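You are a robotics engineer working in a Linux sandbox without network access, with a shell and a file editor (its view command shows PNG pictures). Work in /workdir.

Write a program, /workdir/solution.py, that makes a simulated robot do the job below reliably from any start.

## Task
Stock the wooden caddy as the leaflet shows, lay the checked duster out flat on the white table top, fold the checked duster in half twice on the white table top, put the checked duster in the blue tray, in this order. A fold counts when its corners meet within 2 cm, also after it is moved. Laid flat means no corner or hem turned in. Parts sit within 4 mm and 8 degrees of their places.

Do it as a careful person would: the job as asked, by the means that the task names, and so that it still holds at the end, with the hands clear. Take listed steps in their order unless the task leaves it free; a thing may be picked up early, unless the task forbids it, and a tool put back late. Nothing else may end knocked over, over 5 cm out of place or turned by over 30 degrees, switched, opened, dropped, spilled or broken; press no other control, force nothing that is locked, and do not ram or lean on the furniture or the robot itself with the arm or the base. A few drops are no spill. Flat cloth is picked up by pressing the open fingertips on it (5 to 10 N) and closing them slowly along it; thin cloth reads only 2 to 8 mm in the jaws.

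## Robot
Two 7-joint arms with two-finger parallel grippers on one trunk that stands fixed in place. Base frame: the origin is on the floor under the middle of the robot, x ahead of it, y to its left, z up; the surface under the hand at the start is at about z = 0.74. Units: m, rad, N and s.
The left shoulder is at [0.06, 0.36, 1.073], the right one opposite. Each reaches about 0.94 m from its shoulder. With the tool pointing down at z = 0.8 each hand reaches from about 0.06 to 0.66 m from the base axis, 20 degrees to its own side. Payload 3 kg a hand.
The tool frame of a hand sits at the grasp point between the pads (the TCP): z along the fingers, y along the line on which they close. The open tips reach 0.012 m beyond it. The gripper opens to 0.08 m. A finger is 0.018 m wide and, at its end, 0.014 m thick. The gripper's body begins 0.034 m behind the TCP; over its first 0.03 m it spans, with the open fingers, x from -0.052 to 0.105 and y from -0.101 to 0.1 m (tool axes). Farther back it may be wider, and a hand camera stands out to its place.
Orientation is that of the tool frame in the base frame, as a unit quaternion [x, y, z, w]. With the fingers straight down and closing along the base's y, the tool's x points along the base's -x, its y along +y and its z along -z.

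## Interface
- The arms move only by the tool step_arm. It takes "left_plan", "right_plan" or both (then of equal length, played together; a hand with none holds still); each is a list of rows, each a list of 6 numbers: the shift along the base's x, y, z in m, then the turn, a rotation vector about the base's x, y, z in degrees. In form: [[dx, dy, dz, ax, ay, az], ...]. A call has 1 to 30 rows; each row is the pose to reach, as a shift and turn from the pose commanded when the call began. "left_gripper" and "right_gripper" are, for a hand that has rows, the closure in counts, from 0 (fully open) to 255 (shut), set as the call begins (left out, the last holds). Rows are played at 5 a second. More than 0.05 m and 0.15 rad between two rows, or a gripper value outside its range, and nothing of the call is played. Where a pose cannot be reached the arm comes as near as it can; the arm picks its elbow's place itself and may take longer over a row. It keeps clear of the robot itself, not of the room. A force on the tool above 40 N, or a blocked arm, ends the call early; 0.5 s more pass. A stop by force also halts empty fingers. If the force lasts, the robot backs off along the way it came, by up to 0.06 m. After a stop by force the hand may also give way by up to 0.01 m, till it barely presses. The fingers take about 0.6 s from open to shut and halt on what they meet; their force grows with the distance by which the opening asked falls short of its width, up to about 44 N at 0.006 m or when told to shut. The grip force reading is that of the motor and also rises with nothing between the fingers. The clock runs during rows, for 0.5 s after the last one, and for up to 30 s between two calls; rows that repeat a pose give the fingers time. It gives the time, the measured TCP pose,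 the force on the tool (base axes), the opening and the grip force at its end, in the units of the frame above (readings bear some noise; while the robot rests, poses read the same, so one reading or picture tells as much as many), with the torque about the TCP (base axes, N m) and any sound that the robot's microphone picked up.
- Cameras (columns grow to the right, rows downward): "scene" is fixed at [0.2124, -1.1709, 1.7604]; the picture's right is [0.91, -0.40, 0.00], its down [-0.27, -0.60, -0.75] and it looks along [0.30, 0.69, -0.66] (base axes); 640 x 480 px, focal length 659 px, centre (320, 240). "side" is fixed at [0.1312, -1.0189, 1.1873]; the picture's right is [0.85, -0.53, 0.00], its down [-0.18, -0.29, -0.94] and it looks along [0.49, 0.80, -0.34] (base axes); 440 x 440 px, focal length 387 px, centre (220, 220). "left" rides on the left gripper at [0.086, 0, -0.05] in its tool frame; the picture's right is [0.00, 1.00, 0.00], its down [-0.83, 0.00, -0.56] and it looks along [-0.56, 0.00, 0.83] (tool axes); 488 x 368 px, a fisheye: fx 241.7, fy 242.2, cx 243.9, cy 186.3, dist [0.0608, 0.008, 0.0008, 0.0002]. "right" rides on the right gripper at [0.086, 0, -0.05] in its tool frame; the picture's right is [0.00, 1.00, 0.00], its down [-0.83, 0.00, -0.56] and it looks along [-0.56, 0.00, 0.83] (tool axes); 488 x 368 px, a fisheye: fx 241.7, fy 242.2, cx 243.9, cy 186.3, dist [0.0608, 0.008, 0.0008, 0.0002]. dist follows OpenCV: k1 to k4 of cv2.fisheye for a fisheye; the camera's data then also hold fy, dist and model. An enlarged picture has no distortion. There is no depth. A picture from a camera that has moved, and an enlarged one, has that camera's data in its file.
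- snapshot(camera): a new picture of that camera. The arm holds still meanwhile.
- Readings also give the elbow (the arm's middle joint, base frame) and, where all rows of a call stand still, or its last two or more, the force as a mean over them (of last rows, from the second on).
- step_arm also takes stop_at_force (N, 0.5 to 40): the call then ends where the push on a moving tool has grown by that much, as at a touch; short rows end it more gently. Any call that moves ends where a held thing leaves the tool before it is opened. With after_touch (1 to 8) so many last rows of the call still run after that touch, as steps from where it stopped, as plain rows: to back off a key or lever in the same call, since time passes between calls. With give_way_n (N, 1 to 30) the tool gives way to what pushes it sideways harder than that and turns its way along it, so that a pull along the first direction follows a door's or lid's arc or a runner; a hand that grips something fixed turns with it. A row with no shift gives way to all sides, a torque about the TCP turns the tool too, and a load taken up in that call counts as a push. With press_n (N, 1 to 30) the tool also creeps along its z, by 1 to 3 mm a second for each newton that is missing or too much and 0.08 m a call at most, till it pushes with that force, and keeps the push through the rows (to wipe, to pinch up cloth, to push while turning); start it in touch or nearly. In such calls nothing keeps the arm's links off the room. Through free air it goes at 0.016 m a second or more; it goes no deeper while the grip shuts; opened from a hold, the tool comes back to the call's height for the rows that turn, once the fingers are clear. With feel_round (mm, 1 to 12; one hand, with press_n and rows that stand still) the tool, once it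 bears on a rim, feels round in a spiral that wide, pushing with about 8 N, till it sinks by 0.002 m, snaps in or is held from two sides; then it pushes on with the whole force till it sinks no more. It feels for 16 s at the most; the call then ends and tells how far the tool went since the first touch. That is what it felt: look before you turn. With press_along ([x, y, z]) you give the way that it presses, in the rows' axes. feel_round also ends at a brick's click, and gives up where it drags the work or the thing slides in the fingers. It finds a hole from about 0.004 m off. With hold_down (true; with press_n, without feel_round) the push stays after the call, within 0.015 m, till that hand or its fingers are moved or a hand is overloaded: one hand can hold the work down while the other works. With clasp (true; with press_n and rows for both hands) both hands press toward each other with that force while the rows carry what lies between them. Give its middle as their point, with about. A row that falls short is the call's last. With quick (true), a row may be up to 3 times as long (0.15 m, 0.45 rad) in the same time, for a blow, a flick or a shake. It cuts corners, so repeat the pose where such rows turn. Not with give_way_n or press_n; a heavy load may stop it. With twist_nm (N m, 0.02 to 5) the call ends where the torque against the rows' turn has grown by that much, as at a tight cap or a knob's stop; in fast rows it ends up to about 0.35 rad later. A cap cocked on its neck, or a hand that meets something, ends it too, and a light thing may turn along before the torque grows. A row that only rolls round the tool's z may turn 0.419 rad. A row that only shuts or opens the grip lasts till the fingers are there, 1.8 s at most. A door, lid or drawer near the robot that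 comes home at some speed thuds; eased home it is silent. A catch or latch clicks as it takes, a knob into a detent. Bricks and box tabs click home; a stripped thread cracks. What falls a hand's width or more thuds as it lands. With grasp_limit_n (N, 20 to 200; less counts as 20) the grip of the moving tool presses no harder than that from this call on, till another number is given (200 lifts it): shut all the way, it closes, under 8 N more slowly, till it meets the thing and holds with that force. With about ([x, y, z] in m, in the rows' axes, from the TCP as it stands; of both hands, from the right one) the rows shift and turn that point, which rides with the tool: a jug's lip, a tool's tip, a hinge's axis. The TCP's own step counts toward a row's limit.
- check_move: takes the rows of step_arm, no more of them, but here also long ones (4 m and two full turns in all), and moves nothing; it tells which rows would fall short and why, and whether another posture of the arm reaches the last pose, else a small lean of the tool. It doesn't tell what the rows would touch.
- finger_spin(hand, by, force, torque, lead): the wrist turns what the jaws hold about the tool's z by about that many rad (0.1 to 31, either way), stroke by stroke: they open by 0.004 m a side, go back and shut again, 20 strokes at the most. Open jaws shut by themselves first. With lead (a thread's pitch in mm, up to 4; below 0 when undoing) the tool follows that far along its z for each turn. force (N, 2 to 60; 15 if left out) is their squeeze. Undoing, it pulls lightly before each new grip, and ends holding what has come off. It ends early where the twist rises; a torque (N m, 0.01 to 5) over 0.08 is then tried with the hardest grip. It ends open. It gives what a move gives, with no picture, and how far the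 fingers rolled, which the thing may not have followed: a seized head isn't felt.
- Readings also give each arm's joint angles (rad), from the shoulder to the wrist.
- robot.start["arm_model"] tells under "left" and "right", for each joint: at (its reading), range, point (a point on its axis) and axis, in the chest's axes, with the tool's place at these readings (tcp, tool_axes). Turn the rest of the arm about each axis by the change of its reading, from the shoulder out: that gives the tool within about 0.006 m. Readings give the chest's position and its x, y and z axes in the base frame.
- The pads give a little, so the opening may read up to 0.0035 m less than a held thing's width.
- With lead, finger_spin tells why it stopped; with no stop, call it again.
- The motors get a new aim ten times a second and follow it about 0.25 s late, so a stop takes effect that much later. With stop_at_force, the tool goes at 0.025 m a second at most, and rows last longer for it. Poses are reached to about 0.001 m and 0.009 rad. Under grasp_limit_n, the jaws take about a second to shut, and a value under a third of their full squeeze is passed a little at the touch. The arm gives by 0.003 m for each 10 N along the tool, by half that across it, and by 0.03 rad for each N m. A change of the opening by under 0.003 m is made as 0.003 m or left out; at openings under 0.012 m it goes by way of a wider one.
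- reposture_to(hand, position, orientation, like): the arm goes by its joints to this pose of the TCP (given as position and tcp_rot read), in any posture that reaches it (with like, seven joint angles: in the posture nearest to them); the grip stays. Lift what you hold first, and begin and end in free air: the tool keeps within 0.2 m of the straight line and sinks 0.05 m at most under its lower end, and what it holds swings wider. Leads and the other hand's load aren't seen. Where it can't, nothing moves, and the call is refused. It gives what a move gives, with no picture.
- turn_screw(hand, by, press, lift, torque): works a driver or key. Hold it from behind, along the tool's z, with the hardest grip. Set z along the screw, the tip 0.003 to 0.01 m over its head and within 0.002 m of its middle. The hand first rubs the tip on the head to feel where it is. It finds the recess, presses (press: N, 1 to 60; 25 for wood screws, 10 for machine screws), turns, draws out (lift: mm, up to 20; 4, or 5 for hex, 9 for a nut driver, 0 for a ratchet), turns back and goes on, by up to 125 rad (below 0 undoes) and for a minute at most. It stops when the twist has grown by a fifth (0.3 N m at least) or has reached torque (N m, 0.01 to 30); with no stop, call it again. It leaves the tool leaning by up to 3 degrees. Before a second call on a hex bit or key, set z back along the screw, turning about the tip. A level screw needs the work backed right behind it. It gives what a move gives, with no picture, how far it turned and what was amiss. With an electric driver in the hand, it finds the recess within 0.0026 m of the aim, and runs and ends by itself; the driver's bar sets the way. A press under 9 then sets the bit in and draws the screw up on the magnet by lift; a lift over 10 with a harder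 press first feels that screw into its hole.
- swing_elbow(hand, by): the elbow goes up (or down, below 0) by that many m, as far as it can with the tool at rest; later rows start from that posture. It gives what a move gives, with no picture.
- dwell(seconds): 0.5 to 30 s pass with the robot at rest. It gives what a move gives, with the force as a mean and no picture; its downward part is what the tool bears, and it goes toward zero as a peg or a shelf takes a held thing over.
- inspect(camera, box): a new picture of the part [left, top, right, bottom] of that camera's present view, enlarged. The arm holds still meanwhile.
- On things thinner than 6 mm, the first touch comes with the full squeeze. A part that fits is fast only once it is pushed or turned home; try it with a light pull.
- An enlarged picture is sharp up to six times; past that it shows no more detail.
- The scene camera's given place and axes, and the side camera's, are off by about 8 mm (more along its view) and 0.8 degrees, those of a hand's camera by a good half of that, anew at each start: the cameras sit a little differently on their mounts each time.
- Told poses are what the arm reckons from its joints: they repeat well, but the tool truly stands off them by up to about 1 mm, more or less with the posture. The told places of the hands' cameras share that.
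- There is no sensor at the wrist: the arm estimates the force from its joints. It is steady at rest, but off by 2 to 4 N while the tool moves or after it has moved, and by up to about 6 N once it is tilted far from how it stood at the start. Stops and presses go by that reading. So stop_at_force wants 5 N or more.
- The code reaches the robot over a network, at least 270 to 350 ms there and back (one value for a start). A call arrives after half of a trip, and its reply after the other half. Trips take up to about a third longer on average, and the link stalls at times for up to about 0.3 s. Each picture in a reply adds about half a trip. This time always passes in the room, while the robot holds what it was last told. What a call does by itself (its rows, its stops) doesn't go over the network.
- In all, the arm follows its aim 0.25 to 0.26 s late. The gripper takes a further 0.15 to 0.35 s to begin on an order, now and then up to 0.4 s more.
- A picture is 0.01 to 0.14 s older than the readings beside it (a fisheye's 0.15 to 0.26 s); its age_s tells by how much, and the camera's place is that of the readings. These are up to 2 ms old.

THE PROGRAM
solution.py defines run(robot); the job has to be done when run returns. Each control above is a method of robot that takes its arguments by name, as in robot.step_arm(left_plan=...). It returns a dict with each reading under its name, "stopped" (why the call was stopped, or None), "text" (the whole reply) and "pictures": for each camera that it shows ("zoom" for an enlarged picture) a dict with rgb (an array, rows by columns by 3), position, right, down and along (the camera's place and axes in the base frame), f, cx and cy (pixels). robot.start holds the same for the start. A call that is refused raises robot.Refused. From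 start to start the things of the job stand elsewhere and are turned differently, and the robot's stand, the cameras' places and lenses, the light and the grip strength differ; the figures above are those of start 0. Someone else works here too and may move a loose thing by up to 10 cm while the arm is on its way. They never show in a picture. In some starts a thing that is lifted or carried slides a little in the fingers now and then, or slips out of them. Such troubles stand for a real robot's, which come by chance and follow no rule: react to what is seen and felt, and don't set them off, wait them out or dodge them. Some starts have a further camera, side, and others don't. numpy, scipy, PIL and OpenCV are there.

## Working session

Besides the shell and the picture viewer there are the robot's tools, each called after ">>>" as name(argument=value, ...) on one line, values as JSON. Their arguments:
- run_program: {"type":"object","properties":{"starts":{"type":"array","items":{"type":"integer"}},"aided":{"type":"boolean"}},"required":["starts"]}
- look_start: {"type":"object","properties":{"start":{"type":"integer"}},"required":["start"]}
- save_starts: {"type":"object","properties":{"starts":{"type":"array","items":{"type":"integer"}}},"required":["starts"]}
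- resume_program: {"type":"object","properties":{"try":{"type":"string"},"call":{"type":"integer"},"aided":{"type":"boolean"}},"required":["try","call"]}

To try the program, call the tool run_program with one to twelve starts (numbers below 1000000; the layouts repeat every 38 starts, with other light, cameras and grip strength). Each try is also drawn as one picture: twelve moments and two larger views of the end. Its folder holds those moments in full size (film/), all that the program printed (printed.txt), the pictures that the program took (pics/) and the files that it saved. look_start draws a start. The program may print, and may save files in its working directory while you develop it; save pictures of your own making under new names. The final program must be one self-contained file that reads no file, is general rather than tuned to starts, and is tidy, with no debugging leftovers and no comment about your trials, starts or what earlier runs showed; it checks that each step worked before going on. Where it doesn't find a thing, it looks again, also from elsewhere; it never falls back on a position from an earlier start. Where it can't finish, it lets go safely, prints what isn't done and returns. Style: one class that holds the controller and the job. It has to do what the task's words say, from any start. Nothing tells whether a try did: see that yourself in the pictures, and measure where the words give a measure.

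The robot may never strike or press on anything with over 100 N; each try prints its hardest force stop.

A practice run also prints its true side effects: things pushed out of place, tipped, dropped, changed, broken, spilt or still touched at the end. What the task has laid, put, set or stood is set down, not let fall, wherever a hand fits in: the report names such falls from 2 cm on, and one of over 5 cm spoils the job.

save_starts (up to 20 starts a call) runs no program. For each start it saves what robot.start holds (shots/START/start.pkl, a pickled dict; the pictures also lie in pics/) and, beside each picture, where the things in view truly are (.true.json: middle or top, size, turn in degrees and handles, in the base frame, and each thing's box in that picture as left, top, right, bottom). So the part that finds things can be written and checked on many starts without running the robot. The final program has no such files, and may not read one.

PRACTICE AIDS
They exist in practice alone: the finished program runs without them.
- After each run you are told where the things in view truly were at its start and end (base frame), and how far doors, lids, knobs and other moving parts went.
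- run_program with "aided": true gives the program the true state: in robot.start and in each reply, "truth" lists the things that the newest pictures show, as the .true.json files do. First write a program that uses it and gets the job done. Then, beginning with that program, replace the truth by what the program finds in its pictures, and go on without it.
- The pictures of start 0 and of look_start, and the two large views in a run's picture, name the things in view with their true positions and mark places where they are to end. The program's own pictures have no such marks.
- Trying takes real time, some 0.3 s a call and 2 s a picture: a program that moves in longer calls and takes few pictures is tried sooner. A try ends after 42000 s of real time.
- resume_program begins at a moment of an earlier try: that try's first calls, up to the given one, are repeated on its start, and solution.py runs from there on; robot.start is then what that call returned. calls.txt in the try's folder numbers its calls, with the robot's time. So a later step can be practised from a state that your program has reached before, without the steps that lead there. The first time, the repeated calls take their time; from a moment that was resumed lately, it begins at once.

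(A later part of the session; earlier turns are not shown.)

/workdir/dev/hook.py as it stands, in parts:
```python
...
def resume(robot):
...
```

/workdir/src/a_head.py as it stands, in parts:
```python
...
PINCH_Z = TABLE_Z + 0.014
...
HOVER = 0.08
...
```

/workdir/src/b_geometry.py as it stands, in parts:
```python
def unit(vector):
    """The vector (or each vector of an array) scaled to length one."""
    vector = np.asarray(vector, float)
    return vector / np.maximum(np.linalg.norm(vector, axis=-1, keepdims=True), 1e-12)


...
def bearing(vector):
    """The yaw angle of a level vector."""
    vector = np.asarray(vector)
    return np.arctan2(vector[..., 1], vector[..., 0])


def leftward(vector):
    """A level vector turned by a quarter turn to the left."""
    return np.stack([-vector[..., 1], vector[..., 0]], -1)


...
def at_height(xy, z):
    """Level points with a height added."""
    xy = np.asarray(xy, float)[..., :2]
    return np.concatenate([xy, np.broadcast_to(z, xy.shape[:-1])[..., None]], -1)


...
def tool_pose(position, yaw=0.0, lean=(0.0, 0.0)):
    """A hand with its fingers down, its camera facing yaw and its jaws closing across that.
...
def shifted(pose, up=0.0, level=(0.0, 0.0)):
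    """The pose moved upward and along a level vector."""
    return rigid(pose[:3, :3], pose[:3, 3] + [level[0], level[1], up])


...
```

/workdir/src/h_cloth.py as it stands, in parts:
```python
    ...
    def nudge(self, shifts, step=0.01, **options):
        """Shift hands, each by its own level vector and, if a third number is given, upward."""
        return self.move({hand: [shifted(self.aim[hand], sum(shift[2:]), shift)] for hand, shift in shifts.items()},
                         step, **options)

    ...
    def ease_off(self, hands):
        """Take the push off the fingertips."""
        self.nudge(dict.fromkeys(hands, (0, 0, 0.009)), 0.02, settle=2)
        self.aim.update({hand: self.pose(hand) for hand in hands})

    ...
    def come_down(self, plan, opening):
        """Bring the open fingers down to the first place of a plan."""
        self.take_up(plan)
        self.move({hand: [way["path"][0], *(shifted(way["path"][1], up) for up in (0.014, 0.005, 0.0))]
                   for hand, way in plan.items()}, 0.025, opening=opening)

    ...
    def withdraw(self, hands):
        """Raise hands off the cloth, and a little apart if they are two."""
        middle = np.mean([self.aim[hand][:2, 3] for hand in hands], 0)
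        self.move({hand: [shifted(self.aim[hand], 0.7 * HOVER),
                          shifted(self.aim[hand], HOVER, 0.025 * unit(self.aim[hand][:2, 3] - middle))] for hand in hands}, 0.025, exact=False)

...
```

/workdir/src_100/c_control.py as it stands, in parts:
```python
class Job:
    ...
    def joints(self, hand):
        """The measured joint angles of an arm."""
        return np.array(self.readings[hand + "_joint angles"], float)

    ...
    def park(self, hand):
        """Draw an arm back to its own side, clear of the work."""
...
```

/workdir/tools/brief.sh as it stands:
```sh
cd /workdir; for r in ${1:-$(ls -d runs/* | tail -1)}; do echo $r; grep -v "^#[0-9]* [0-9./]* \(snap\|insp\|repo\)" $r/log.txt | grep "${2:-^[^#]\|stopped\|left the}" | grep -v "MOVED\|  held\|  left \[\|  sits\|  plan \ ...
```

```bash
cd /workdir && cat src/f_stock.py
```

```text
    # ------------------------------------------------------------ stocking the caddy

    def plan_handling(self, hand, held, parts, spins, without=None, gaps=(0.0,), squeeze=0.0):
        """Plan the way straight down from carrying height to where a part rests as one of parts.

        held is the part's pose in the tool frame, spins are the turns about its axis to choose from.
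        Where the hand does not fit, the way may end short by one of gaps, or pass low things closer by squeeze.
        Ways that were blocked cost more.
        """
        choices = []
        for part in parts:
            lift = max(CARRY_Z - hull_of(part, 0.0)[:, 2].min(), 0.05)
            for spin, short in grid(spins, gaps):
                low = pose_of(part) @ upright((0, 0, 0), spin) @ np.linalg.inv(held)
                if low[2, 2] < -0.5:
                    blocked = sum((np.abs(low - pose) < [0.3, 0.3, 0.3, 0.03]).all() for pose in self.blocked)
                    choices.append((150 * short + 3 * abs(low[2, 1]) + 3 * blocked,
                                    [shifted(low, up) for up in (lift, short + 0.03, short)]))
        obstacles = np.array([block(self.table, TABLE_HALF, TABLE_Z - 0.001), *self.obstacles(without)])
        obstacles[(TABLE_Z < obstacles[:, 6]) & (obstacles[:, 6] < CARRY_Z), 5:] -= squeeze
        return self.plan({hand: choices}, 2 * part.shape.radius + JAW_PLAY, 0.002, obstacles) if choices else None

    def plan_seating(self, hand, held, step):
        """Plan the way of a held part down into its seat."""
        gaps = (0.0, 0.006, 0.011, 0.015) if step.shape is ROLL else (0.0, 0.005)
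        return self.plan_handling(hand, held, [step._replace(spot=to_base(self.caddy, step.spot))], SPINS, gaps=gaps)

    def plan_standing(self, hand, held, step):
        """Plan the way of a held part down to stand on a free spot."""
        return self.plan_handling(hand, held, [step._replace(spot=self.free_spot())], SPINS, gaps=(0.0, 0.017))

    def plan_laying(self, hand, held, step):
        """Plan the way of a held part down to lie on a free spot, end on to the table's edge."""
        middle = self.free_spot() + [0, 0, step.shape.radius]
        parts = [step._replace(spot=middle - axis * step.shape.height / 2, axis=axis)
                 for axis in circle([0, 0, 0], 1, 24) if axis[:2] @ heading(self.table[2]) < -0.9]
        return self.plan_handling(hand, held, parts, (0.0, np.pi))

    def free_spot(self):
        """A spot of the table with room about it, in easy reach of both hands."""
        spots = self.on_table(np.arange(-0.26, 0.1, 0.02), np.arange(-0.5, 0.6, 0.02), [0.0])[:, :2]
        inland = 0.7 * (TABLE_HALF - np.abs(to_local(self.table, spots))).min(1)
        room = np.min([inland, *(side_gap(obstacle, spots) for obstacle in self.obstacles())], 0)
        strain = sum(np.maximum(np.abs(length(spots - self.arms[hand]["points"][0, :2]) - 0.55) - 0.1, 0) for hand in HANDS)
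        return at_height(spots[np.argmax(np.minimum(room, 0.15) - 0.3 * strain)], TABLE_Z)

    def plan_pick(self, part, step):
        """Plan to take a part so that it can be seated or, failing that, be set down for a better grip.

        Gives the plan, the part's pose in the tool frame, and the planner for putting it down.
        """
        shape, grips = part.shape, []
        if stands(part):
            ends = (self.plan_seating, self.plan_standing)
            for lean in (0.0, 0.25, -0.25, 0.38, 0.5, -0.5, 0.62, -0.62, 0.75):
                grips.append((2 * abs(lean), tool_pose([0, 0, shape.grip], 0.0, (lean, 0.0))))
            for lean in np.outer([0.32, 0.44, 0.56, 0.69, 0.8, 0.87], [1, -1]).ravel():
                grips.append((2 + 2 * abs(lean), tool_pose([-0.006 * lean, 0, shape.grip + 0.002], 0.0, (lean, 0.0))))
        else:
            ends = (self.plan_standing, self.plan_laying)
            for lean in np.outer([0.0, 0.3, 0.6, 0.7, 0.8, 1.57, 2.35, 2.45, 2.55], [1, -1]).ravel()[1:]:
                along = shape.height / 2 + 0.6 * np.cos(lean) * (shape.grip - shape.height / 2)
                grips.append((abs(abs(lean) - np.arccos(np.clip(part.axis[2], -1, 1))),
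                              tool_pose([0, 0, along], 0.0, (lean, 0.0))))
        versions = [part, flipped(part)] if shape.bore and not stands(part) else [part]
        for squeeze, end in itertools.product((0.0, 0.003, 0.006), ends):
            best, least = None, np.inf
            for (cost, grip), hand in itertools.product(grips, HANDS):
                cost, held = cost + length(part.spot[:2] - self.arms[hand]["points"][0, :2]), np.linalg.inv(grip)
                pick = cost < least and self.plan_handling(hand, held, versions, SPINS, without=part, squeeze=squeeze)
                put = pick and end(hand, held, step)
                if put and cost + pick[hand]["cost"] + put[hand]["cost"] < least:
                    best, least = (pick, held, end), cost + pick[hand]["cost"] + put[hand]["cost"]
            if best:
                return best
        raise RuntimeError("no hand can get at it")

    def locate(self, step, mishap):
        """A loose part of the sort that a step needs. After a mishap it is sought about that spot first."""
        known = [part for part in self.loose if part[:2] == step[:2]]
        if known and mishap is None:
            return min(known, key=lambda part: (stands(part), length(part.spot - self.free_spot())))
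        for offset in (None, 0.0, 0.06, -0.06) if mishap is not None else (0.0, 0.06, -0.06):
            if offset is None:
                views = [view for view in [self.look_at(mishap, 0.3, slant=0.2)] if view is not None]
                for view in views:
                    self.follow_caddy(view)
            else:
                views = self.survey(offset)
                self.take_stock(views)
                self.loose = [part for part in self.loose if part[:2] != step[:2]]
            for spot in self.stray_spots(views, step.colour) if views else ():
                part = self.examine(step, spot, 0.5 if offset else 0.65)
                if part is not None:
                    self.loose = [other for other in self.loose if length(middle_of(other) - middle_of(part)) > 0.03]
                    self.loose.append(part)
                    self.find_parts(views)
                    return part
        raise RuntimeError("it was not found")

    def holds(self, hand, shape):
        """Whether the jaws stand as wide as a part."""
        return abs(self.opening(hand) - 2 * shape.radius + 0.003) < 0.0065

    def pick_part(self, part, plan, held, sure=False):
        """Take up a part as planned. Gives its pose in the tool frame, or None if it seems to have been moved."""
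        (hand, way), = plan.items()
        self.take_up(plan)
        if not sure:
            self.find_parts([self.look(hand)])
        shifts = [now.spot - part.spot for now in self.loose if now[:2] == part[:2]]
        if not shifts or length(shifts).min() > 0.005:
            return None
        top, near, low = (shifted(pose, level=min(shifts, key=length)) for pose in way["path"])
        self.move({hand: [top, near]}, opening=2 * part.shape.radius + JAW_PLAY)
        self.loose = [other for other in self.loose if length(middle_of(other) - middle_of(part)) > 0.012]
        if self.move({hand: [low]}, step=0.005, stop_at_force=8) and self.aim[hand][2, 3] > low[2, 3] + 0.004:
            self.blocked.append(low)
            raise RuntimeError("the fingers met something on the way down")
        self.set_jaws([hand], 0.0, grasp_limit_n=30)
        if not self.holds(hand, part.shape):
            self.release(hand, part.shape)
            raise RuntimeError("the fingers did not close on it")
        held = np.linalg.inv(self.pose(hand)) @ low @ held
        held[1, 3] = 0.0
        shell = [circle([0, 0, up], part.shape.radius - 0.007, 8) for up in (0.007, part.shape.height - 0.007)]
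        self.load[hand] = np.insert(transform(held, np.vstack(shell)), 3, 0.009, 1)
        self.move({hand: [near, top]}, step=0.025)
        return held

    def follow_caddy(self, view):
        """The caddy's exact pose in a view that shows it, also if it has been moved; else None."""
        pose = self.fit_caddy(view)
        if pose is None:
            nearby = self.caddy + grid(*[np.arange(-0.12, 0.13, 0.015)] * 2, np.arange(-0.75, 0.8, 0.15))
            pose = self.fit_caddy(view) if self.find_caddy([view], nearby) else None
        return pose

    def held_pose(self, view, shape, held):
        """The pose of a held part in the tool frame, as the camera of that hand sees it; it may have slid."""
        whole, expected = dict(view, image=view["whole"]), view["tool"] @ held
        steady, share = self.fit_part(whole, shape, expected, (0.002, 0.002, 0, 0, 0, 0))
        slid, slid_share = self.fit_part(whole, shape, expected, (0.004, 0.002, 0.004, 0, 0.1, 0), (14, 10, 6, 4, 2))
        print("  held", (np.linalg.inv(expected) @ steady)[:2, 3] * 1000, round(share, 2), (np.linalg.inv(expected) @ slid)[:3, 3] * 1000, np.degrees(slid[:2, 2]), round(slid_share, 2))
        return np.linalg.inv(view["tool"]) @ (slid if slid_share > max(share + 0.25, 0.55) else steady)

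    def insert(self, hand, held, seat, mouth, short):
        """Lower a held part through the mouth of its seat, feeling for it if need be. Tells whether it went in."""
        for _ in range(3):
            miss = at_height(seat, mouth + 0.004) - (self.pose(hand) @ held)[:3, 3]
            if length(miss[:2]) < 0.001 and abs(miss[2]) < 0.003:
                break
            self.move({hand: [shifted(self.aim[hand], up, miss) for up in (0.0, miss[2])]}, 0.025, settle=1)
        for again in (False, True):
            if again and (self.pose(hand) @ held)[2, 3] > mouth - 0.003:
                self.move({hand: [self.aim[hand]]}, settle=2, press_n=8, feel_round=4, press_along=[0, 0, -1])
            sink = (self.pose(hand) @ held)[2, 3] - seat[2] - short
            self.move({hand: [shifted(self.aim[hand], -sink)]}, 0.005, stop_at_force=7 + 7 * again)
            print("  left", ((self.pose(hand) @ held)[:3, 3] - seat) * 1000, short)
            if (self.pose(hand) @ held)[2, 3] < seat[2] + short + 0.005:
                return True
        return False

    def carry(self, hand, shape, plan):
        """Carry a held part to the start of a plan."""
        if plan is None:
            raise RuntimeError("the hand cannot put it there")
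        self.take_up(plan)
        if not self.holds(hand, shape):
            raise RuntimeError("it slipped from the fingers")

    def seat_part(self, hand, held, step):
        """Set a held part in its seat, let go, and see that it sits there."""
        for attempt in range(4):
            plan, planned = self.plan_seating(hand, held, step), to_base(self.caddy, step.spot)
            self.carry(hand, step.shape, plan)
            view, before = self.look(hand), held
            self.note_held(view, held, step)
            caddy, held = self.follow_caddy(view), self.held_pose(view, step.shape, held)
            if caddy is None and attempt % 2 == 0:
                self.take_stock(self.survey())
                continue
            caddy = upright([*self.caddy[:2], 0.0], self.caddy[2]) if caddy is None else caddy
            if length(transform(caddy, step.spot) - planned) < 0.008 and length(turn_between(before, held)) < 0.07:
                top, _, low = plan[hand]["path"]
                short = max((low @ before)[2, 3] - step.spot[2], 0.0)
                if self.insert(hand, held, transform(caddy, step.spot), step.shape.mouth, short):
                    break
                self.move({hand: [shifted(self.aim[hand], top[2, 3] - self.aim[hand][2, 3])]}, 0.02)
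        else:
            raise RuntimeError("it would not go into its seat")
        self.release(hand, step.shape)
        if not self.sits(self.look(hand), step):
            raise RuntimeError("it does not sit in its place")

    def sits(self, view, step):
        """Whether a view shows the top of a step's part just where it belongs."""
        self.fit_caddy(view)
        shape, seat = step.shape, upright(to_base(self.caddy, step.spot))
        strokes = np.vstack([rim([0, 0, shape.height], radius) for radius in (shape.radius, shape.bore) if radius])
        pose, share = fit_edges(view, strokes, seat, (0.002, 0.002, 0, 0, 0, 0))
        face = transform(pose, circle([0, 0, shape.height], shape.radius - 0.004))
        filled = np.nan_to_num(sample(view, face, tint(view["whole"], step.colour))).mean()
        print("  sits", (pose - seat)[:2, 3] * 1000, share, filled)
        return (share > 0.28 or shape is ROLL) and filled > 0.25 and length((pose - seat)[:2, 3]) < 0.0035

    def set_down(self, hand, held, step, planner):
        """Set a held part down on the table, where the planner finds room."""
        plan = planner(hand, held, step)
        self.carry(hand, step.shape, plan)
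        _, near, low = plan[hand]["path"]
        self.move({hand: [near, shifted(low, 0.012)]}, 0.025)
        self.move({hand: [shifted(low, -0.002)]}, 0.004, stop_at_force=6)
        self.release(hand, step.shape)
        rest = low @ held
        self.loose.append(step._replace(spot=rest[:3, 3], axis=rest[:3, 2]))

    def release(self, hand, shape):
        """Let go of a part and rise clear of it."""
        self.set_jaws([hand], 2 * shape.radius + JAW_PLAY)
        self.load[hand] = np.empty((0, 4))
        self.rise(hand)

    def rise(self, hand):
        """Take a hand straight up till it is over all the things on the table."""
        if self.aim[hand][2, 3] < CARRY_Z + 0.03:
            self.move({hand: [shifted(self.aim[hand], CARRY_Z + 0.04 - self.aim[hand][2, 3])]}, 0.03)

    def stock_part(self, step):
        """Bring a part into its seat: regrip it where need be, and seek it again after a mishap."""
        mishap, doubted = None, np.zeros(3)
        for _ in range(12):
            part, hand = self.locate(step, mishap), None
            if part.axis[2] > 0.99 and length(part.spot - to_base(self.caddy, step.spot)) < 0.004:
                self.loose = [other for other in self.loose if other is not part]
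                break
            plan, held, end = self.plan_pick(part, step)
            (hand,), mishap = plan, None
            print("  plan", hand, end.__name__, np.degrees(np.arccos(-held[2, 2])))
            try:
                held = self.pick_part(part, plan, held, sure=length(part.spot - doubted) < 0.005)
                if held is None:
                    doubted = part.spot
                    self.loose = [other for other in self.loose if length(other.spot - part.spot) > 0.003]
                    mishap = part.spot if self.missing(*step[:2]) > 0 else None
                elif step.shape is POT and stands(part) and self.opening(hand) < 2 * POT.rims[0][0] + 0.0005:
                    self.turn_over(hand, part)
                elif end == self.plan_seating:
                    self.seat_part(hand, held, step)
                    break
                else:
                    self.set_down(hand, held, step, end)
            except RuntimeError as trouble:
                print(f"Trouble with the {step.colour} {step.shape.name}: {trouble}")
                self.note_trouble(step)
                if len(self.load[hand]) and self.holds(hand, step.shape):
                    self.rise(hand)
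                    self.set_down(hand, held, step, self.plan_standing if end == self.plan_seating else end)
                else:
                    self.load[hand], mishap = np.empty((0, 4)), self.aim[hand][:3, 3]
                    self.rise(hand)
                    self.set_jaws([hand], FULL_OPEN)
        else:
            raise RuntimeError("it kept going astray")
        self.seated.append(step)

    def turn_over(self, hand, part):
        """Put back a pot whose slim end has shown that it stands on its lid, so that it can be turned."""
        self.move({hand: [shifted(self.aim[hand], TABLE_Z + POT.grip + 0.012 - self.aim[hand][2, 3])]}, 0.025)
        self.move({hand: [shifted(self.aim[hand], -0.014)]}, 0.004, stop_at_force=6)
        self.release(hand, POT)
        self.loose.append(flipped(part))
```

```bash
cd /workdir && cat tools/lg.sh; for s in 195 199 226; do echo == $s; grep -B4 "slide stopped" runs/101_start$s/log.txt | cut -c1-250 | sed 's/the force on the tool changed.*//' | head -36; done
```

```text
#!/bin/bash
for r in "$@"; do echo "== $r"; grep "^  P\|drift\|overhangs\|Trouble\|STAGE\|limit\|Error\|READY\|^X" $r/log.txt | sed 's/, / /g; s/\. / /g; s/  */ /g' | uniq -c | sed 's/^ *1 //' | cut -c1-180; done
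== 195
#376 865.3/2290 step  r n9 p[0.4061, -0.126, 0.7539] f[-0.6, -1.6, 0.3] w0.08  stop_at_force stopped in row 9 (right hand): 
#377 866.8/2294 step  l n3 p[0.3813, 0.0865, 0.754] f[-0.3, 0.6, 1.9] w0.08 r n3 p[0.4053, -0.1261, 0.7534] f[0.3, -1.7, 0.8] w0.08  
#378 868.4/2299 step  l n3 p[0.3815, 0.0854, 0.7535] f[-4.9, 4.0, 25.1] w0.08 r n3 p[0.4051, -0.126, 0.7528] f[-1.5, -1.5, 6.2] w0.08  
#379 869.4/2302 step  l n1 p[0.3819, 0.0854, 0.7538] f[-0.8, 1.3, 3.3] w0.08 r n1 p[0.405, -0.1257, 0.7526] f[-1.9, -3.3, 4.0] w0.08  stop_at_force stopped in row 1 (left hand): 
Trouble slide stopped
--
#390 895.1/2328 step  r n9 p[0.4057, -0.1266, 0.754] f[0.7, 0.4, 0.2] w0.08  stop_at_force stopped in row 9 (right hand): 
#391 896.6/2332 step  l n3 p[0.382, 0.0859, 0.7538] f[1.0, 0.9, 2.4] w0.08 r n3 p[0.4055, -0.1267, 0.7535] f[0.1, 0.2, 6.1] w0.08  
#392 898.1/2336 step  l n3 p[0.3821, 0.085, 0.7535] f[-4.1, 4.4, 25.5] w0.08 r n3 p[0.4055, -0.1264, 0.7535] f[-0.5, 0.4, 9.7] w0.08  
#393 899.2/2339 step  l n1 p[0.3818, 0.0852, 0.7538] f[-0.9, -0.1, 2.6] w0.08 r n1 p[0.4055, -0.1267, 0.7535] f[-2.0, -0.6, 1.0] w0.08  stop_at_force stopped in row 1 (right hand): 
Trouble slide stopped
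--
#460 1055.6/2613 step  r n9 p[0.4084, -0.1057, 0.7579] f[-0.1, -0.9, 0.3] w0.08  stop_at_force stopped in row 7 (right hand): 
#461 1057.1/2618 step  l n3 p[0.3847, 0.0619, 0.7548] f[-0.4, 0.4, 5.4] w0.08 r n3 p[0.4083, -0.1058, 0.7566] f[0.3, -1.1, 6.1] w0.08  
#462 1058.6/2622 step  l n3 p[0.3849, 0.0616, 0.7547] f[-0.1, 0.1, 7.1] w0.08 r n3 p[0.4083, -0.1061, 0.7559] f[0.2, -0.9, 7.1] w0.08  
#463 1059.8/2626 step  l n1 p[0.385, 0.0616, 0.7549] f[-1.5, 1.0, 3.9] w0.08 r n1 p[0.4084, -0.1063, 0.756] f[-0.5, -0.6, 4.4] w0.08  stop_at_force stopped in row 1 (left hand): 
Trouble slide stopped
== 199
#369 805.1/2078 step  r n9 p[0.4053, -0.0842, 0.7538] f[-1.5, -2.0, 1.5] w0.0797  stop_at_force stopped in row 9 (right hand): 
#370 806.5/2085 step  l n3 p[0.4457, 0.1258, 0.7541] f[-0.5, 1.4, 3.9] w0.0799 r n3 p[0.4053, -0.0841, 0.7536] f[-1.6, -2.0, 4.8] w0.0797  
#371 807.9/2095 step  l n3 p[0.4462, 0.1255, 0.754] f[-0.6, 0.8, 5.4] w0.0799 r n3 p[0.4058, -0.0835, 0.7534] f[-6.6, -4.6, 26.3] w0.0798  
#372 808.9/2098 step  l n2 p[0.4463, 0.1252, 0.7542] f[-0.1, 0.6, 1.7] w0.0799 r n2 p[0.4062, -0.0837, 0.7537] f[-1.8, -0.8, 2.1] w0.0797  stop_at_force stopped in row 1 (right hand): 
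Trouble slide stopped
--
#385 839.1/2126 step  r n9 p[0.4042, -0.0845, 0.7539] f[-0.7, -2.7, 0.6] w0.0797  stop_at_force stopped in row 9 (right hand): 
#386 840.5/2130 step  l n3 p[0.4452, 0.1256, 0.7537] f[-1.4, 1.9, 9.5] w0.0799 r n3 p[0.4042, -0.0843, 0.7536] f[-0.9, -0.3, 2.3] w0.0797  
#387 841.9/2134 step  l n3 p[0.445, 0.1256, 0.7539] f[0.6, 0.4, 2.6] w0.0799 r n3 p[0.4045, -0.0839, 0.7535] f[-3.8, -3.7, 18.5] w0.0798  
#388 842.9/2136 step  l n2 p[0.4451, 0.1256, 0.7538] f[0.3, 1.2, 3.4] w0.0799 r n2 p[0.4044, -0.0839, 0.7538] f[-2.3, -1.5, 1.6] w0.0797  stop_at_force stopped in row 1 (right hand): 
Trouble slide stopped
--
#401 872.4/2164 step  r n9 p[0.404, -0.0847, 0.7537] f[-1.0, -1.3, 1.0] w0.0797  stop_at_force stopped in row 9 (right hand): 
#402 873.8/2167 step  l n3 p[0.4458, 0.1253, 0.7539] f[-1.2, 2.0, 7.5] w0.0799 r n3 p[0.404, -0.0847, 0.7536] f[-1.3, -1.2, 3.0] w0.0797  
#403 875.2/2172 step  l n3 p[0.4458, 0.1253, 0.7539] f[-1.4, 1.9, 7.5] w0.0799 r n3 p[0.4045, -0.0841, 0.7534] f[-1.0, -2.1, 8.6] w0.0797  
#404 876.3/2175 step  l n2 p[0.446, 0.1251, 0.7539] f[-1.1, 1.8, 6.1] w0.0799 r n2 p[0.4051, -0.0842, 0.7537] f[-0.7, -2.0, 1.2] w0.0797  stop_at_force stopped in row 1 (right hand): 
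Trouble slide stopped
--
#417 905.6/2203 step  r n9 p[0.4045, -0.0856, 0.7536] f[-1.5, -1.3, 1.7] w0.0797  stop_at_force stopped in row 9 (right hand): 
#418 907.1/2206 step  l n3 p[0.4464, 0.1251, 0.754] f[-0.7, 0.9, 3.8] w0.0799 r n3 p[0.4046, -0.0854, 0.7536] f[-1.6, -1.3, 3.5] w0.0797  
#419 908.5/2210 step  l n3 p[0.4473, 0.1245, 0.7536] f[-2.6, 2.4, 19.8] w0.0799 r n3 p[0.4054, -0.0846, 0.7536] f[-4.3, -4.3, 15.2] w0.0797  
#420 909.4/2213 step  l n2 p[0.447, 0.1246, 0.7539] f[-0.2, 1.1, 0.9] w0.0799 r n2 p[0.405, -0.0848, 0.7538] f[-0.5, -3.0, 2.7] w0.0797  stop_at_force stopped in row 1 (left hand): 
Trouble slide stopped
--
#449 972.3/2280 step  r n9 p[0.4045, -0.0855, 0.7536] f[-0.4, -1.5, -0.2] w0.0797  stop_at_force stopped in row 9 (right hand): 
#450 973.7/2284 step  l n3 p[0.4448, 0.1249, 0.7541] f[-0.7, 2.0, 4.2] w0.0799 r n3 p[0.4048, -0.0852, 0.7533] f[-2.4, -2.6, 6.9] w0.0797  
#451 975.2/2288 step  l n3 p[0.4448, 0.1246, 0.754] f[0.6, 1.9, 2.9] w0.0799 r n3 p[0.4054, -0.0845, 0.7534] f[-3.2, -2.3, 19.7] w0.0797  
#452 976.1/2291 step  l n2 p[0.4446, 0.1246, 0.7544] f[0.6, 1.7, 0.4] w0.0799 r n2 p[0.4045, -0.085, 0.7536] f[-0.2, -2.6, 2.1] w0.0797  stop_at_force stopped in row 1 (right hand): 
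Trouble slide stopped
== 226
#359 758.2/1995 step  r n9 p[0.4503, -0.1144, 0.7541] f[-0.2, -1.6, 2.6] w0.0799  stop_at_force stopped in row 9 (right hand): 
#360 759.6/1998 step  l n3 p[0.4069, 0.0946, 0.7536] f[-2.9, 0.2, 8.8] w0.0799 r n3 p[0.4504, -0.1143, 0.7538] f[-1.1, -2.0, 6.3] w0.0799  
#361 761.0/2001 step  l n3 p[0.4073, 0.0944, 0.7538] f[-4.7, 2.7, 20.8] w0.0799 r n3 p[0.4505, -0.1142, 0.7538] f[-1.4, -2.3, 8.9] w0.0799  
#362 762.1/2004 step  l n10 p[0.4073, 0.0946, 0.7539] f[-2.1, -1.4, 5.9] w0.0799 r n10 p[0.4506, -0.1141, 0.754] f[-0.4, -1.4, 3.9] w0.0799  stop_at_force stopped in row 1 (left hand): 
Trouble slide stopped
--
#373 787.0/2042 step  r n9 p[0.4503, -0.1148, 0.7542] f[0.0, -2.7, 2.0] w0.0799  stop_at_force stopped in row 9 (right hand): 
#374 788.5/2048 step  l n3 p[0.4079, 0.0941, 0.7539] f[-1.1, -0.9, 5.2] w0.0799 r n3 p[0.4503, -0.1147, 0.7539] f[-0.3, -1.3, 3.4] w0.0799  
#375 789.9/2055 step  l n3 p[0.4082, 0.0939, 0.7535] f[-3.6, 0.4, 20.5] w0.0799 r n3 p[0.4505, -0.1146, 0.7538] f[0.0, -0.4, 3.6] w0.0799  
#376 790.9/2061 step  l n10 p[0.4078, 0.0941, 0.7538] f[-0.2, -0.5, 2.4] w0.0799 r n10 p[0.4504, -0.1146, 0.7539] f[0.1, -1.3, 1.8] w0.0799  stop_at_force stopped in row 1 (right hand): 
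Trouble slide stopped
--
#387 815.8/2096 step  r n9 p[0.4501, -0.1155, 0.7543] f[-0.8, -3.5, 2.5] w0.0799  stop_at_force stopped in row 9 (right hand): 
#388 817.2/2099 step  l n3 p[0.408, 0.0939, 0.7538] f[-0.3, 0.2, 6.1] w0.0799 r n3 p[0.45, -0.1156, 0.754] f[-0.3, -3.2, 7.4] w0.0799  
#389 818.7/2103 step  l n3 p[0.4085, 0.093, 0.7537] f[-4.2, 1.8, 23.8] w0.0799 r n3 p[0.4502, -0.1154, 0.754] f[-1.4, -4.1, 8.5] w0.0799  
#390 819.7/2106 step  l n10 p[0.408, 0.0932, 0.7541] f[-0.7, -0.4, 0.1] w0.0799 r n10 p[0.4502, -0.1153, 0.7541] f[-1.0, -4.3, 5.4] w0.0799  stop_at_force stopped in row 1 (left hand): 
Trouble slide stopped
--
#401 844.5/2131 step  r n9 p[0.4509, -0.1151, 0.754] f[0.7, 0.0, -0.9] w0.0799  stop_at_force stopped in row 9 (right hand): 
#402 846.0/2134 step  l n3 p[0.4086, 0.0941, 0.7538] f[-2.1, 1.0, 8.4] w0.0799 r n3 p[0.4513, -0.1147, 0.7535] f[-0.8, -1.8, 6.7] w0.0799  
#403 847.4/2138 step  l n3 p[0.4086, 0.0941, 0.7538] f[-2.4, 1.1, 9.8] w0.0799 r n3 p[0.4512, -0.1148, 0.7536] f[1.1, -1.8, 4.6] w0.0799  
#404 848.4/2140 step  l n10 p[0.4087, 0.0939, 0.7538] f[-1.7, 0.5, 6.0] w0.0799 r n10 p[0.4511, -0.1148, 0.7539] f[-0.6, -2.5, 0.9] w0.0799  stop_at_force stopped in row 1 (right hand): 
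Trouble slide stopped
--
#415 873.0/2165 step  r n9 p[0.4511, -0.1158, 0.7544] f[-0.4, -1.7, 0.7] w0.0799  stop_at_force stopped in row 9 (right hand): 
#416 874.5/2168 step  l n3 p[0.4084, 0.0938, 0.7538] f[-0.8, -0.6, 1.1] w0.0799 r n3 p[0.4514, -0.1156, 0.7539] f[-1.6, -3.4, 7.5] w0.0799  
#417 875.9/2172 step  l n3 p[0.4092, 0.0931, 0.754] f[0.2, -1.8, 5.5] w0.0799 r n3 p[0.4513, -0.1156, 0.754] f[-1.0, -3.5, 5.2] w0.0799  
#418 876.8/2174 step  l n10 p[0.4097, 0.0924, 0.7538] f[0.5, 0.0, 1.6] w0.0799 r n10 p[0.4512, -0.1155, 0.7543] f[-0.7, -2.5, 1.2] w0.0799  stop_at_force stopped in row 1 (left hand): 
Trouble slide stopped
--
#429 901.6/2199 step  r n9 p[0.451, -0.1157, 0.7541] f[-0.1, -0.5, -0.5] w0.0799  stop_at_force stopped in row 9 (right hand): 
#430 903.0/2202 step  l n3 p[0.409, 0.0932, 0.7537] f[-2.3, 1.8, 7.1] w0.0799 r n3 p[0.451, -0.1156, 0.7538] f[1.2, 0.2, 4.1] w0.0799  
#431 904.4/2207 step  l n3 p[0.4087, 0.0929, 0.7539] f[-1.2, -0.7, 2.1] w0.0799 r n3 p[0.4514, -0.1154, 0.7538] f[0.4, -0.2, 5.3] w0.0799  
#432 905.4/2209 step  l n10 p[0.409, 0.0928, 0.7539] f[-0.7, -0.5, 0.7] w0.0799 r n10 p[0.4516, -0.1151, 0.754] f[0.3, -1.6, 1.4] w0.0799  stop_at_force stopped in row 1 (left hand): 
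Trouble slide stopped
--
```

```bash
cd /workdir && for s in 208 196 210 213; do echo == $s; grep -B5 "passed its limit" runs/101_start$s/log.txt | cut -c1-250 | sed 's/the force on the tool changed.*//; s/(the readings.*//' | head -15; done; cat tools/spikes.py
```

```text
== 208
#419 903.9/2357 repo  r n0 p[0.4176, -0.234, 0.8428] f[-0.7, 0.9, 0.3] w0.0202 dq 0.10 
#420 907.0/2358 step  l n6 p[0.4039, -0.0211, 0.7633] f[-0.3, -0.4, 1.7] w0.0798 r n6 p[0.4186, -0.2343, 0.7633] f[-0.3, 1.2, 0.5] w0.08  
#421 909.5/2362 step  l n9 p[0.4038, -0.0211, 0.7544] f[0.0, 1.2, 1.1] w0.0798  stop_at_force stopped in row 9 (left hand): 
#422 912.3/2369 step  r n9 p[0.4183, -0.2351, 0.7539] f[-0.1, 0.2, 0.8] w0.08  stop_at_force stopped in row 9 (right hand): 
#423 913.7/2372 step  l n3 p[0.4039, -0.0213, 0.7541] f[-1.0, 1.8, 6.6] w0.0798 r n3 p[0.4184, -0.235, 0.7539] f[0.6, 1.1, 1.6] w0.08  
#424 915.0/2376 step  l n3 p[0.4042, -0.0216, 0.7543] f[0.0, 0.5, 3.0] w0.0798 r n3 p[0.4196, -0.2346, 0.7544] f[-0.6, 0.1, 0.3] w0.08  stopped in row 3 (right hand): the force on the tool passed its limit at 51 N 
Trouble with the duster: stopped in row 3 (right hand): the force on the tool passed its limit at 51 N 
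--
#437 941.2/2409 repo  r n0 p[0.3321, -0.5465, 1.04] f[0.2, 0.8, 0.6] w0.0405 dq 0.02 
#438 944.7/2411 repo  r n0 p[0.409, -0.2328, 0.8432] f[1.0, 0.9, -1.0] w0.0405 dq 0.10 
#439 947.1/2412 step  l n6 p[0.3942, -0.0192, 0.7629] f[-0.2, 0.6, 1.4] w0.08 r n6 p[0.4088, -0.2328, 0.763] f[0.2, 0.1, 0.5] w0.08  
#440 949.8/2416 step  l n9 p[0.3944, -0.0195, 0.7543] f[0.0, 1.7, 0.8] w0.08  stop_at_force stopped in row 9 (left hand): 
#441 952.6/2422 step  r n9 p[0.4089, -0.2327, 0.7539] f[0.3, 0.6, -0.2] w0.08  stop_at_force stopped in row 9 (right hand): 
#442 954.4/2426 step  l n3 p[0.3947, -0.0198, 0.7543] f[0.2, 0.6, 1.4] w0.08 r n3 p[0.4089, -0.2326, 0.7543] f[-1.5, 0.7, 0.4] w0.08  stopped in row 3 (right hand): the force on the tool passed its limit at 52 N 
Trouble with the duster: stopped in row 3 (right hand): the force on the tool passed its limit at 52 N 
== 196
#362 842.0/2344 repo  r n0 p[0.4994, -0.3963, 0.8432] f[-0.5, 0.8, -0.9] w0.08 dq 0.04 
#363 846.1/2346 repo  l n0 p[0.5703, -0.09, 0.8428] f[0.8, 0.0, 2.0] w0.0796 dq 0.03 
#364 848.2/2347 step  l n6 p[0.5706, -0.0892, 0.7624] f[2.2, -2.4, 2.9] w0.0796 r n6 p[0.5002, -0.3964, 0.7632] f[-1.1, 0.0, -0.2] w0.08  
#365 851.0/2351 step  l n9 p[0.5708, -0.0898, 0.7536] f[1.6, -1.9, 5.7] w0.0796  stop_at_force 
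#366 853.6/2357 step  r n9 p[0.4998, -0.3962, 0.7536] f[-0.6, 0.0, 3.4] w0.08  stop_at_force stopped in row 9 (right hand): 
#367 856.1/2363 step  l n3 p[0.5707, -0.09, 0.7538] f[0.9, -2.2, 2.7] w0.0796 r n3 p[0.4996, -0.3961, 0.7536] f[-1.4, -0.7, 1.8] w0.08  stopped in row 3 (right hand): the force on the tool passed its limit at 51 N 
Trouble with the duster: stopped in row 3 (right hand): the force on the tool passed its limit at 51 N 
== 210
#212 419.3/726 repo  r n0 p[0.5547, -0.3497, 0.8409] f[0.1, 2.1, 0.0] w0.0422 dq 0.01 
#213 422.3/728 repo  l n0 p[0.546, -0.0267, 0.8411] f[-1.9, -0.5, 2.3] w0.065 dq 0.03 
#214 425.0/735 step  l n6 p[0.5462, -0.0267, 0.7612] f[-1.6, -0.7, 2.3] w0.0409 r n6 p[0.5548, -0.3497, 0.7611] f[1.3, 2.6, -0.5] w0.0422  
#215 427.3/747 step  l n9 p[0.5463, -0.0269, 0.7558] f[-0.2, -1.2, 2.7] w0.0409  stop_at_force stopped in row 7 (left hand): 
#216 429.7/766 step  r n9 p[0.5548, -0.3501, 0.7544] f[1.6, -1.3, 0.2] w0.0422  stop_at_force stopped in row 7 (right hand): 
#217 431.6/781 step  l n3 p[0.5472, -0.0272, 0.7556] f[-0.7, -0.8, 2.2] w0.0409 r n3 p[0.5546, -0.3498, 0.754] f[0.2, 1.5, 0.5] w0.0422  stopped in row 3 (right hand): the force on the tool passed its limit at 76 N 
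Trouble in laying the duster out: stopped in row 3 (right hand): the force on the tool passed its limit at 76 N 
== 213
#285 578.6/1266 repo  r n0 p[0.4272, -0.3742, 0.842] f[0.4, 0.4, 0.1] w0.0205 dq 0.02 
#286 580.7/1267 step  l n6 p[0.4848, -0.0665, 0.7621] f[0.5, -0.4, 1.2] w0.0205 r n6 p[0.4266, -0.3747, 0.762] f[0.0, 2.1, 0.0] w0.0205  
#287 583.2/1277 step  l n9 p[0.4848, -0.0667, 0.7542] f[-0.4, -1.2, 1.0] w0.0205  stop_at_force stopped in row 8 (left hand): 
#288 585.9/1289 step  r n9 p[0.427, -0.3746, 0.7539] f[1.0, 0.1, 2.5] w0.0205  stop_at_force stopped in row 9 (right hand): 
#289 587.4/1297 step  l n3 p[0.4851, -0.067, 0.7538] f[-0.8, 0.0, 5.3] w0.0205 r n3 p[0.427, -0.3745, 0.754] f[-0.3, 1.3, 2.9] w0.0205  
#290 588.6/1303 step  l n3 p[0.4851, -0.0672, 0.7542] f[-0.7, -0.2, 0.3] w0.0205 r n3 p[0.4269, -0.3745, 0.7538] f[0.0, 1.9, 1.9] w0.0205  stopped in row 2 (right hand): the force on the tool passed its limit at 60 N 
Trouble in laying the duster out: stopped in row 2 (right hand): the force on the tool passed its limit at 60 N 
--
#301 609.7/1345 repo  r n0 p[0.426, -0.3788, 0.8415] f[0.7, 0.5, 0.3] w0.0425 dq 0.10 
#302 612.2/1347 step  l n6 p[0.4822, -0.064, 0.762] f[-0.5, 0.0, 1.7] w0.0205 r n6 p[0.4258, -0.3789, 0.7617] f[0.5, 0.0, 0.3] w0.0205  
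#303 615.1/1356 step  l n9 p[0.4821, -0.0646, 0.754] f[1.4, -0.7, 1.5] w0.0205  stop_at_force stopped in row 9 (left hand): 
#304 617.6/1366 step  r n9 p[0.4263, -0.3793, 0.7541] f[0.6, 1.2, -0.5] w0.0205  stop_at_force stopped in row 9 (right hand): 
#305 619.1/1374 step  l n3 p[0.4823, -0.0648, 0.7538] f[0.4, 0.1, 5.7] w0.0205 r n3 p[0.4267, -0.379, 0.7537] f[-1.4, 0.6, 15.8] w0.0205  
#306 620.1/1379 step  l n3 p[0.4825, -0.0649, 0.754] f[1.9, -1.2, 2.9] w0.0205 r n3 p[0.4265, -0.3795, 0.7545] f[-0.8, 0.9, 0.5] w0.0205  stopped in row 1 (right hand): the force on the tool passed its limit at 60 N 
Trouble in laying the duster out: stopped in row 1 (right hand): the force on the tool passed its limit at 60 N 
import sys,re,glob,numpy as np
rows=[]
for f in sorted(sum((glob.glob(a+'/log.txt') for a in sys.argv[1:]),[])):
    for l in open(f):
        if not l.startswith('#') or ' step ' not in l or 'press_n' not in l: continue
        H=re.findall(r'([lr]) n(\d+) p(\[.*?\]) f(\[.*?\]) w(\S+)',l)
        m=re.search(r'\((l|r)\w+ hand\): the force on the tool passed its limit at (\d+)',l)
        for h,n,p,fo,w in H:
            p=np.array(eval(p)); d=np.hypot(*(p[:2]-[0.06,0.36 if h=='l' else -0.36]))
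            if p[2]<0.77: rows.append((h,d,int(m[2]) if m and m[1]==h else 0,len(H),f.split('/')[1].replace('_start','s')+l.split()[0],p[2]))
for h in 'lr':
  for n in (1,2):
    for lo,hi in ((0,.3),(.3,.33),(.33,.36),(.36,.4),(.4,.45),(.45,.5),(.5,.6),(.6,1)):
        R=[r for r in rows if r[0]==h and lo<=r[1]<hi and r[3]==n]
        if R: print(h,n,lo,len(R),[(r[2],r[4],float(r[5])) for r in R if r[2]][:9])
```

```bash
cd /workdir && sed -n 417,426p runs/101_start208/calls.txt | cut -c1-400; cat tools/states.py; cat dev/g1.py; cat tools/build.sh; grep -n "DUSTER\|STAGE\|act \|flat True" runs/101_start208/log.txt | cut -c1-150 | head -30
```

```text
417 897.6 s reposture_to
418 900.4 s reposture_to
419 903.9 s reposture_to
420 907.0 s step_arm
421 909.5 s step_arm
422 912.3 s step_arm
423 913.7 s step_arm
424 915.0 s step_arm
425 917.9 s step_arm
426 919.7 s step_arm
# usage: states.py runs/xxx[:pklname][@call] ...  -> dev/states.py
import re,base64
exec(open('/workdir/tools/lib.py').read())
S={}
for a in sys.argv[1:]:
    a,_,n=a.partition('@'); a,_,name=a.partition(':'); log=open(a+'/log.txt').read()
    d=pickle.load(open(a+'/%s.pkl'%(name or 'state'),'rb'))
    if 'call' in d: n,d=d['call'],d['state']
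    if name=='stocked': n=re.findall(r'STAGE stocked (\d+)',log)[0]
    if n: log=log[:log.find('\n#%d '%(int(n)+1))]; print(a,'call',n)
    key=sum((eval((re.findall(' %s n\\d+ p(\\[.*?\\])'%h,log) or ['[0,0,0]'])[-1]) for h in 'lr'),[])
    S[tuple(key)]=d
open('/workdir/dev/states.py','w').write('STATES=%r\n'%base64.b64encode(pickle.dumps(S)))
def run(robot):
    job=resume(robot); job.loose=[p for p in job.loose if p.spot[1]<0.25]; job.draw=0
    try:
        job.fold(FOLDED_HALF,DOUBLE); job.stow()
    except Exception: traceback.print_exc(file=sys.stdout)
#!/bin/bash
cd /workdir; cat src/[a-y]_*.py "$@" > solution.py; python3 -c "import ast;ast.parse(open('solution.py').read())"
225:STAGE stocked 181
245:  DUSTER 1 [[0.503, 0.1], [0.591, 0.065], [0.72, 0.07], [0.574, -0.033]] adj [ 95. 129. 179. 151.] 0.814 0.19
249:  act tr
269:  DUSTER 2 [[0.44, 0.091], [0.566, -0.106], [0.627, -0.091], [0.533, -0.09]] adj [235.  63.  95. 204.] 0.802 0.21
273:  act H0.7 [ 0.7481 -0.042   0.0739]
299:  DUSTER 3 [[0.588, 0.064], [0.493, 0.011], [0.68, -0.186], [0.661, -0.056]] adj [110. 272. 131. 141.] 0.778 0.42
303:  act H2.0 [ 0.7631 -0.0409  0.0739]
329:  DUSTER 4 [[0.495, 0.108], [0.749, 0.117], [0.765, -0.255], [0.499, -0.14]] adj [254. 372. 290. 248.] 0.766 0.71
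333:  act H2.0 [ 0.7531 -0.0417  0.0739]
361:  DUSTER 5 [[0.761, -0.175], [0.784, 0.071], [0.377, 0.045], [0.398, -0.206]] adj [247. 408. 252. 365.] 0.77 0.83
365:  act W2.3 [ 0.3138 -0.1344  3.2155]
391:  DUSTER 6 [[0.519, 0.042], [0.332, 0.061], [0.342, -0.326], [0.545, -0.314]] adj [206. 390. 232. 357.] 0.759 0.64
392:  act sl
410:  DUSTER 7 [[0.519, 0.041], [0.331, 0.061], [0.343, -0.327], [0.546, -0.313]] adj [207. 391. 232. 355.] 0.759 0.65
411:  act sl
429:  DUSTER 8 [[0.519, 0.041], [0.331, 0.061], [0.343, -0.327], [0.547, -0.313]] adj [207. 391. 233. 355.] 0.759 0.65
430:  act sl
449:  DUSTER 9 [[0.537, 0.043], [0.327, 0.063], [0.343, -0.326], [0.563, -0.311]] adj [222. 392. 240. 355.] 0.758 0.68
450:  act sl
468:  DUSTER 10 [[0.662, 0.055], [0.375, 0.082], [0.374, -0.324], [0.688, -0.304]] adj [289. 406. 315. 360.] 0.761 0.94
472:  act W2.9 [ 0.3138 -0.1344 -3.0677]
498:  DUSTER 11 [[0.69, -0.272], [0.67, 0.04], [0.317, 0.019], [0.332, -0.29]] adj [313. 359. 309. 364.] 0.749 0.88
499:  act sl
521:  DUSTER 12 [[0.786, -0.266], [0.768, 0.045], [0.352, 0.025], [0.371, -0.288]] adj [312. 416. 314. 416.] 0.75 1.0
523:  flat True
524:STAGE flat
528:  DUSTER 13 [[0.786, -0.266], [0.768, 0.045], [0.352, 0.025], [0.371, -0.288]] adj [312. 416. 314. 416.] 0.75 1.0
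549:  DUSTER 14 [[0.772, -0.265], [0.753, 0.046], [0.341, 0.025], [0.361, -0.286]] adj [312. 413. 312. 412.] 0.75 0.97
551:  flat True
552:STAGE flat
```

```bash
cd /workdir && cp -r src src_101 && python3 tools/states.py runs/101_start208:dust12 && cat > dev/p1.py <<'E'
def probe(job,hand,spot,yaw,lean,swing,opening,depths=(0.001,0.001,0.001),n=4):
    pose=tool_pose(at_height(spot,PINCH_Z+0.008),yaw,lean); pose=shifted(pose,np.dot(np.abs(pose[2,:3]),[0.009,opening/2+0.007,0.012])-0.012)
    plan=job.plan({hand:[(0,[shifted(pose,HOVER),pose])]},opening,0.0,swings=(swing,))
    if not plan: print('X noplan',spot,yaw,lean,swing); return
    out=[]
    try:
        job.come_down(plan,opening)
        job.nudge({hand:(0,0,-0.012)},0.0015,stop_at_force=5); out.append(('z',round(job.pose(hand)[2,3],4),job.readings[hand+'_contact_force'][2]))
        for d in depths:
            job.nudge({hand:(0,0,-d)}); F=[job.readings[hand+'_contact_force'][2]]
            for k in range(n-1):
                job.nudge({hand:(0,0,(-1)**k*0.00002)}); F.append(job.readings[hand+'_contact_force'][2])
            out.append(F)
            if max(F)>25: break
    except RuntimeError as e: out.append(str(e)[40:90])
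    print('X',hand,spot,round(yaw,2),np.round(lean,2),swing,opening,out,job.joints(hand).tolist())
    job.ease_off([hand]); job.withdraw([hand])
def run(robot):
    job=resume(robot); job.park('left')
    for spot in ([0.42,-0.22],):
        o=unit(np.array(spot)-[0.06,-0.36]); b=bearing(o); t=leftward(o)
        for yaw,lean,swing,op in ((b,0*o,0,.08),(b+1.57,0*o,0,.08),(b,0*o,0,.0),(b,.3*o,0,.08),(b,-.3*o,0,.08),(b,-.6*o,0,.08),(b,0*o,.7,.08),(b,0*o,-.7,.08),
                (b+1.57,.45*t,0,.08),(b+1.57,-.45*t,0,.08),(b,.12*t,0,.08),(b+1.57,.12*o,0,.08),(b+1.57,-.12*o,0,.08)):
            probe(job,'right',spot,yaw,lean,swing,op)
E
tools/build.sh dev/hook.py dev/states.py dev/p1.py
```

```text
runs/101_start208 call 413
```

>>> resume_program(try="101_start208", call=413, aided=false)

```text
start 208: the simulator could not run this start; take another
```

```bash
cd /workdir; grep "^X" runs/102*/log.txt | sed 's/np.float64//g'
```

```text
grep: runs/102*/log.txt: No such file or directory
```

>>> resume_program(try="101_start208", call=413, aided=true)

```text
start 208: the program ran to its end; ended at 1178 s after 208 calls; force stops 2, the hardest at 62 N; side effects: none; picture: runs/103_start208/film.png
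truly, at the start (base frame, m): wooden caddy middle [0.582, 0.304, 0.78], turned 89.0 degrees; white sleeving spool middle [0.368, 0.628, 0.762], turned -47.0 degrees; red sleeving spool middle [0.334, 0.444, 0.762], turned -61.0 degrees; yellow sleeving spool middle [0.372, 0.305, 0.762], turned -100.0 degrees; green sleeving spool middle [0.465, 0.138, 0.762], turned -118.0 degrees; blue terminal pot middle [0.375, 0.108, 0.764], turned 85.0 degrees; red terminal pot middle [0.437, 0.559, 0.764], turned 45.0 degrees; yellow terminal pot middle [0.535, 0.51, 0.764], turned -145.0 degrees; amber tape roll middle [0.338, 0.54, 0.749], turned -116.0 degrees; amber tape roll middle [0.446, 0.431, 0.749], turned 103.0 degrees; amber tape roll middle [0.562, 0.613, 0.749], turned -94.0 degrees; checked duster middle [0.598, 0.062, 0.766], its own corners [[0.503, 0.1, 0.747], [0.591, 0.065, 0.741], [0.72, 0.07, 0.741], [0.574, -0.033, 0.742]], 19% lying open; white table top top [0.669, 0.032, 0.74], turned -86.0 degrees; tray top [0.629, -0.36, 0.744], turned -100.0 degrees; caddy leaflet middle [0.829, 0.429, 0.873], turned -92.0 degrees; blue tray middle [0.629, -0.36, 0.757], turned -100.0 degrees
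truly, at the end (base frame, m): wooden caddy middle [0.584, 0.302, 0.78], turned 88.0 degrees; white sleeving spool middle [0.546, 0.21, 0.78], turned -78.0 degrees; red sleeving spool middle [0.549, 0.272, 0.78], turned -72.0 degrees; yellow sleeving spool middle [0.551, 0.334, 0.78], turned -71.0 degrees; green sleeving spool middle [0.552, 0.395, 0.78], turned -79.0 degrees; blue terminal pot middle [0.608, 0.208, 0.77], turned 115.0 degrees; red terminal pot middle [0.611, 0.264, 0.77], turned 4.0 degrees; yellow terminal pot middle [0.613, 0.32, 0.77], turned 64.0 degrees; amber tape roll middle [0.618, 0.39, 0.786], turned -155.0 degrees; amber tape roll middle [0.619, 0.39, 0.767], turned 94.0 degrees; amber tape roll middle [0.619, 0.389, 0.805], turned -115.0 degrees; checked duster middle [0.569, -0.119, 0.741], its own corners [[0.786, -0.266, 0.741], [0.768, 0.045, 0.743], [0.352, 0.025, 0.741], [0.371, -0.288, 0.742]], 100% lying open; white table top top [0.669, 0.032, 0.74], turned -86.0 degrees; tray top [0.559, -0.517, 0.744], turned -86.0 degrees; blue tray middle [0.559, -0.517, 0.757], turned -86.0 degrees
```

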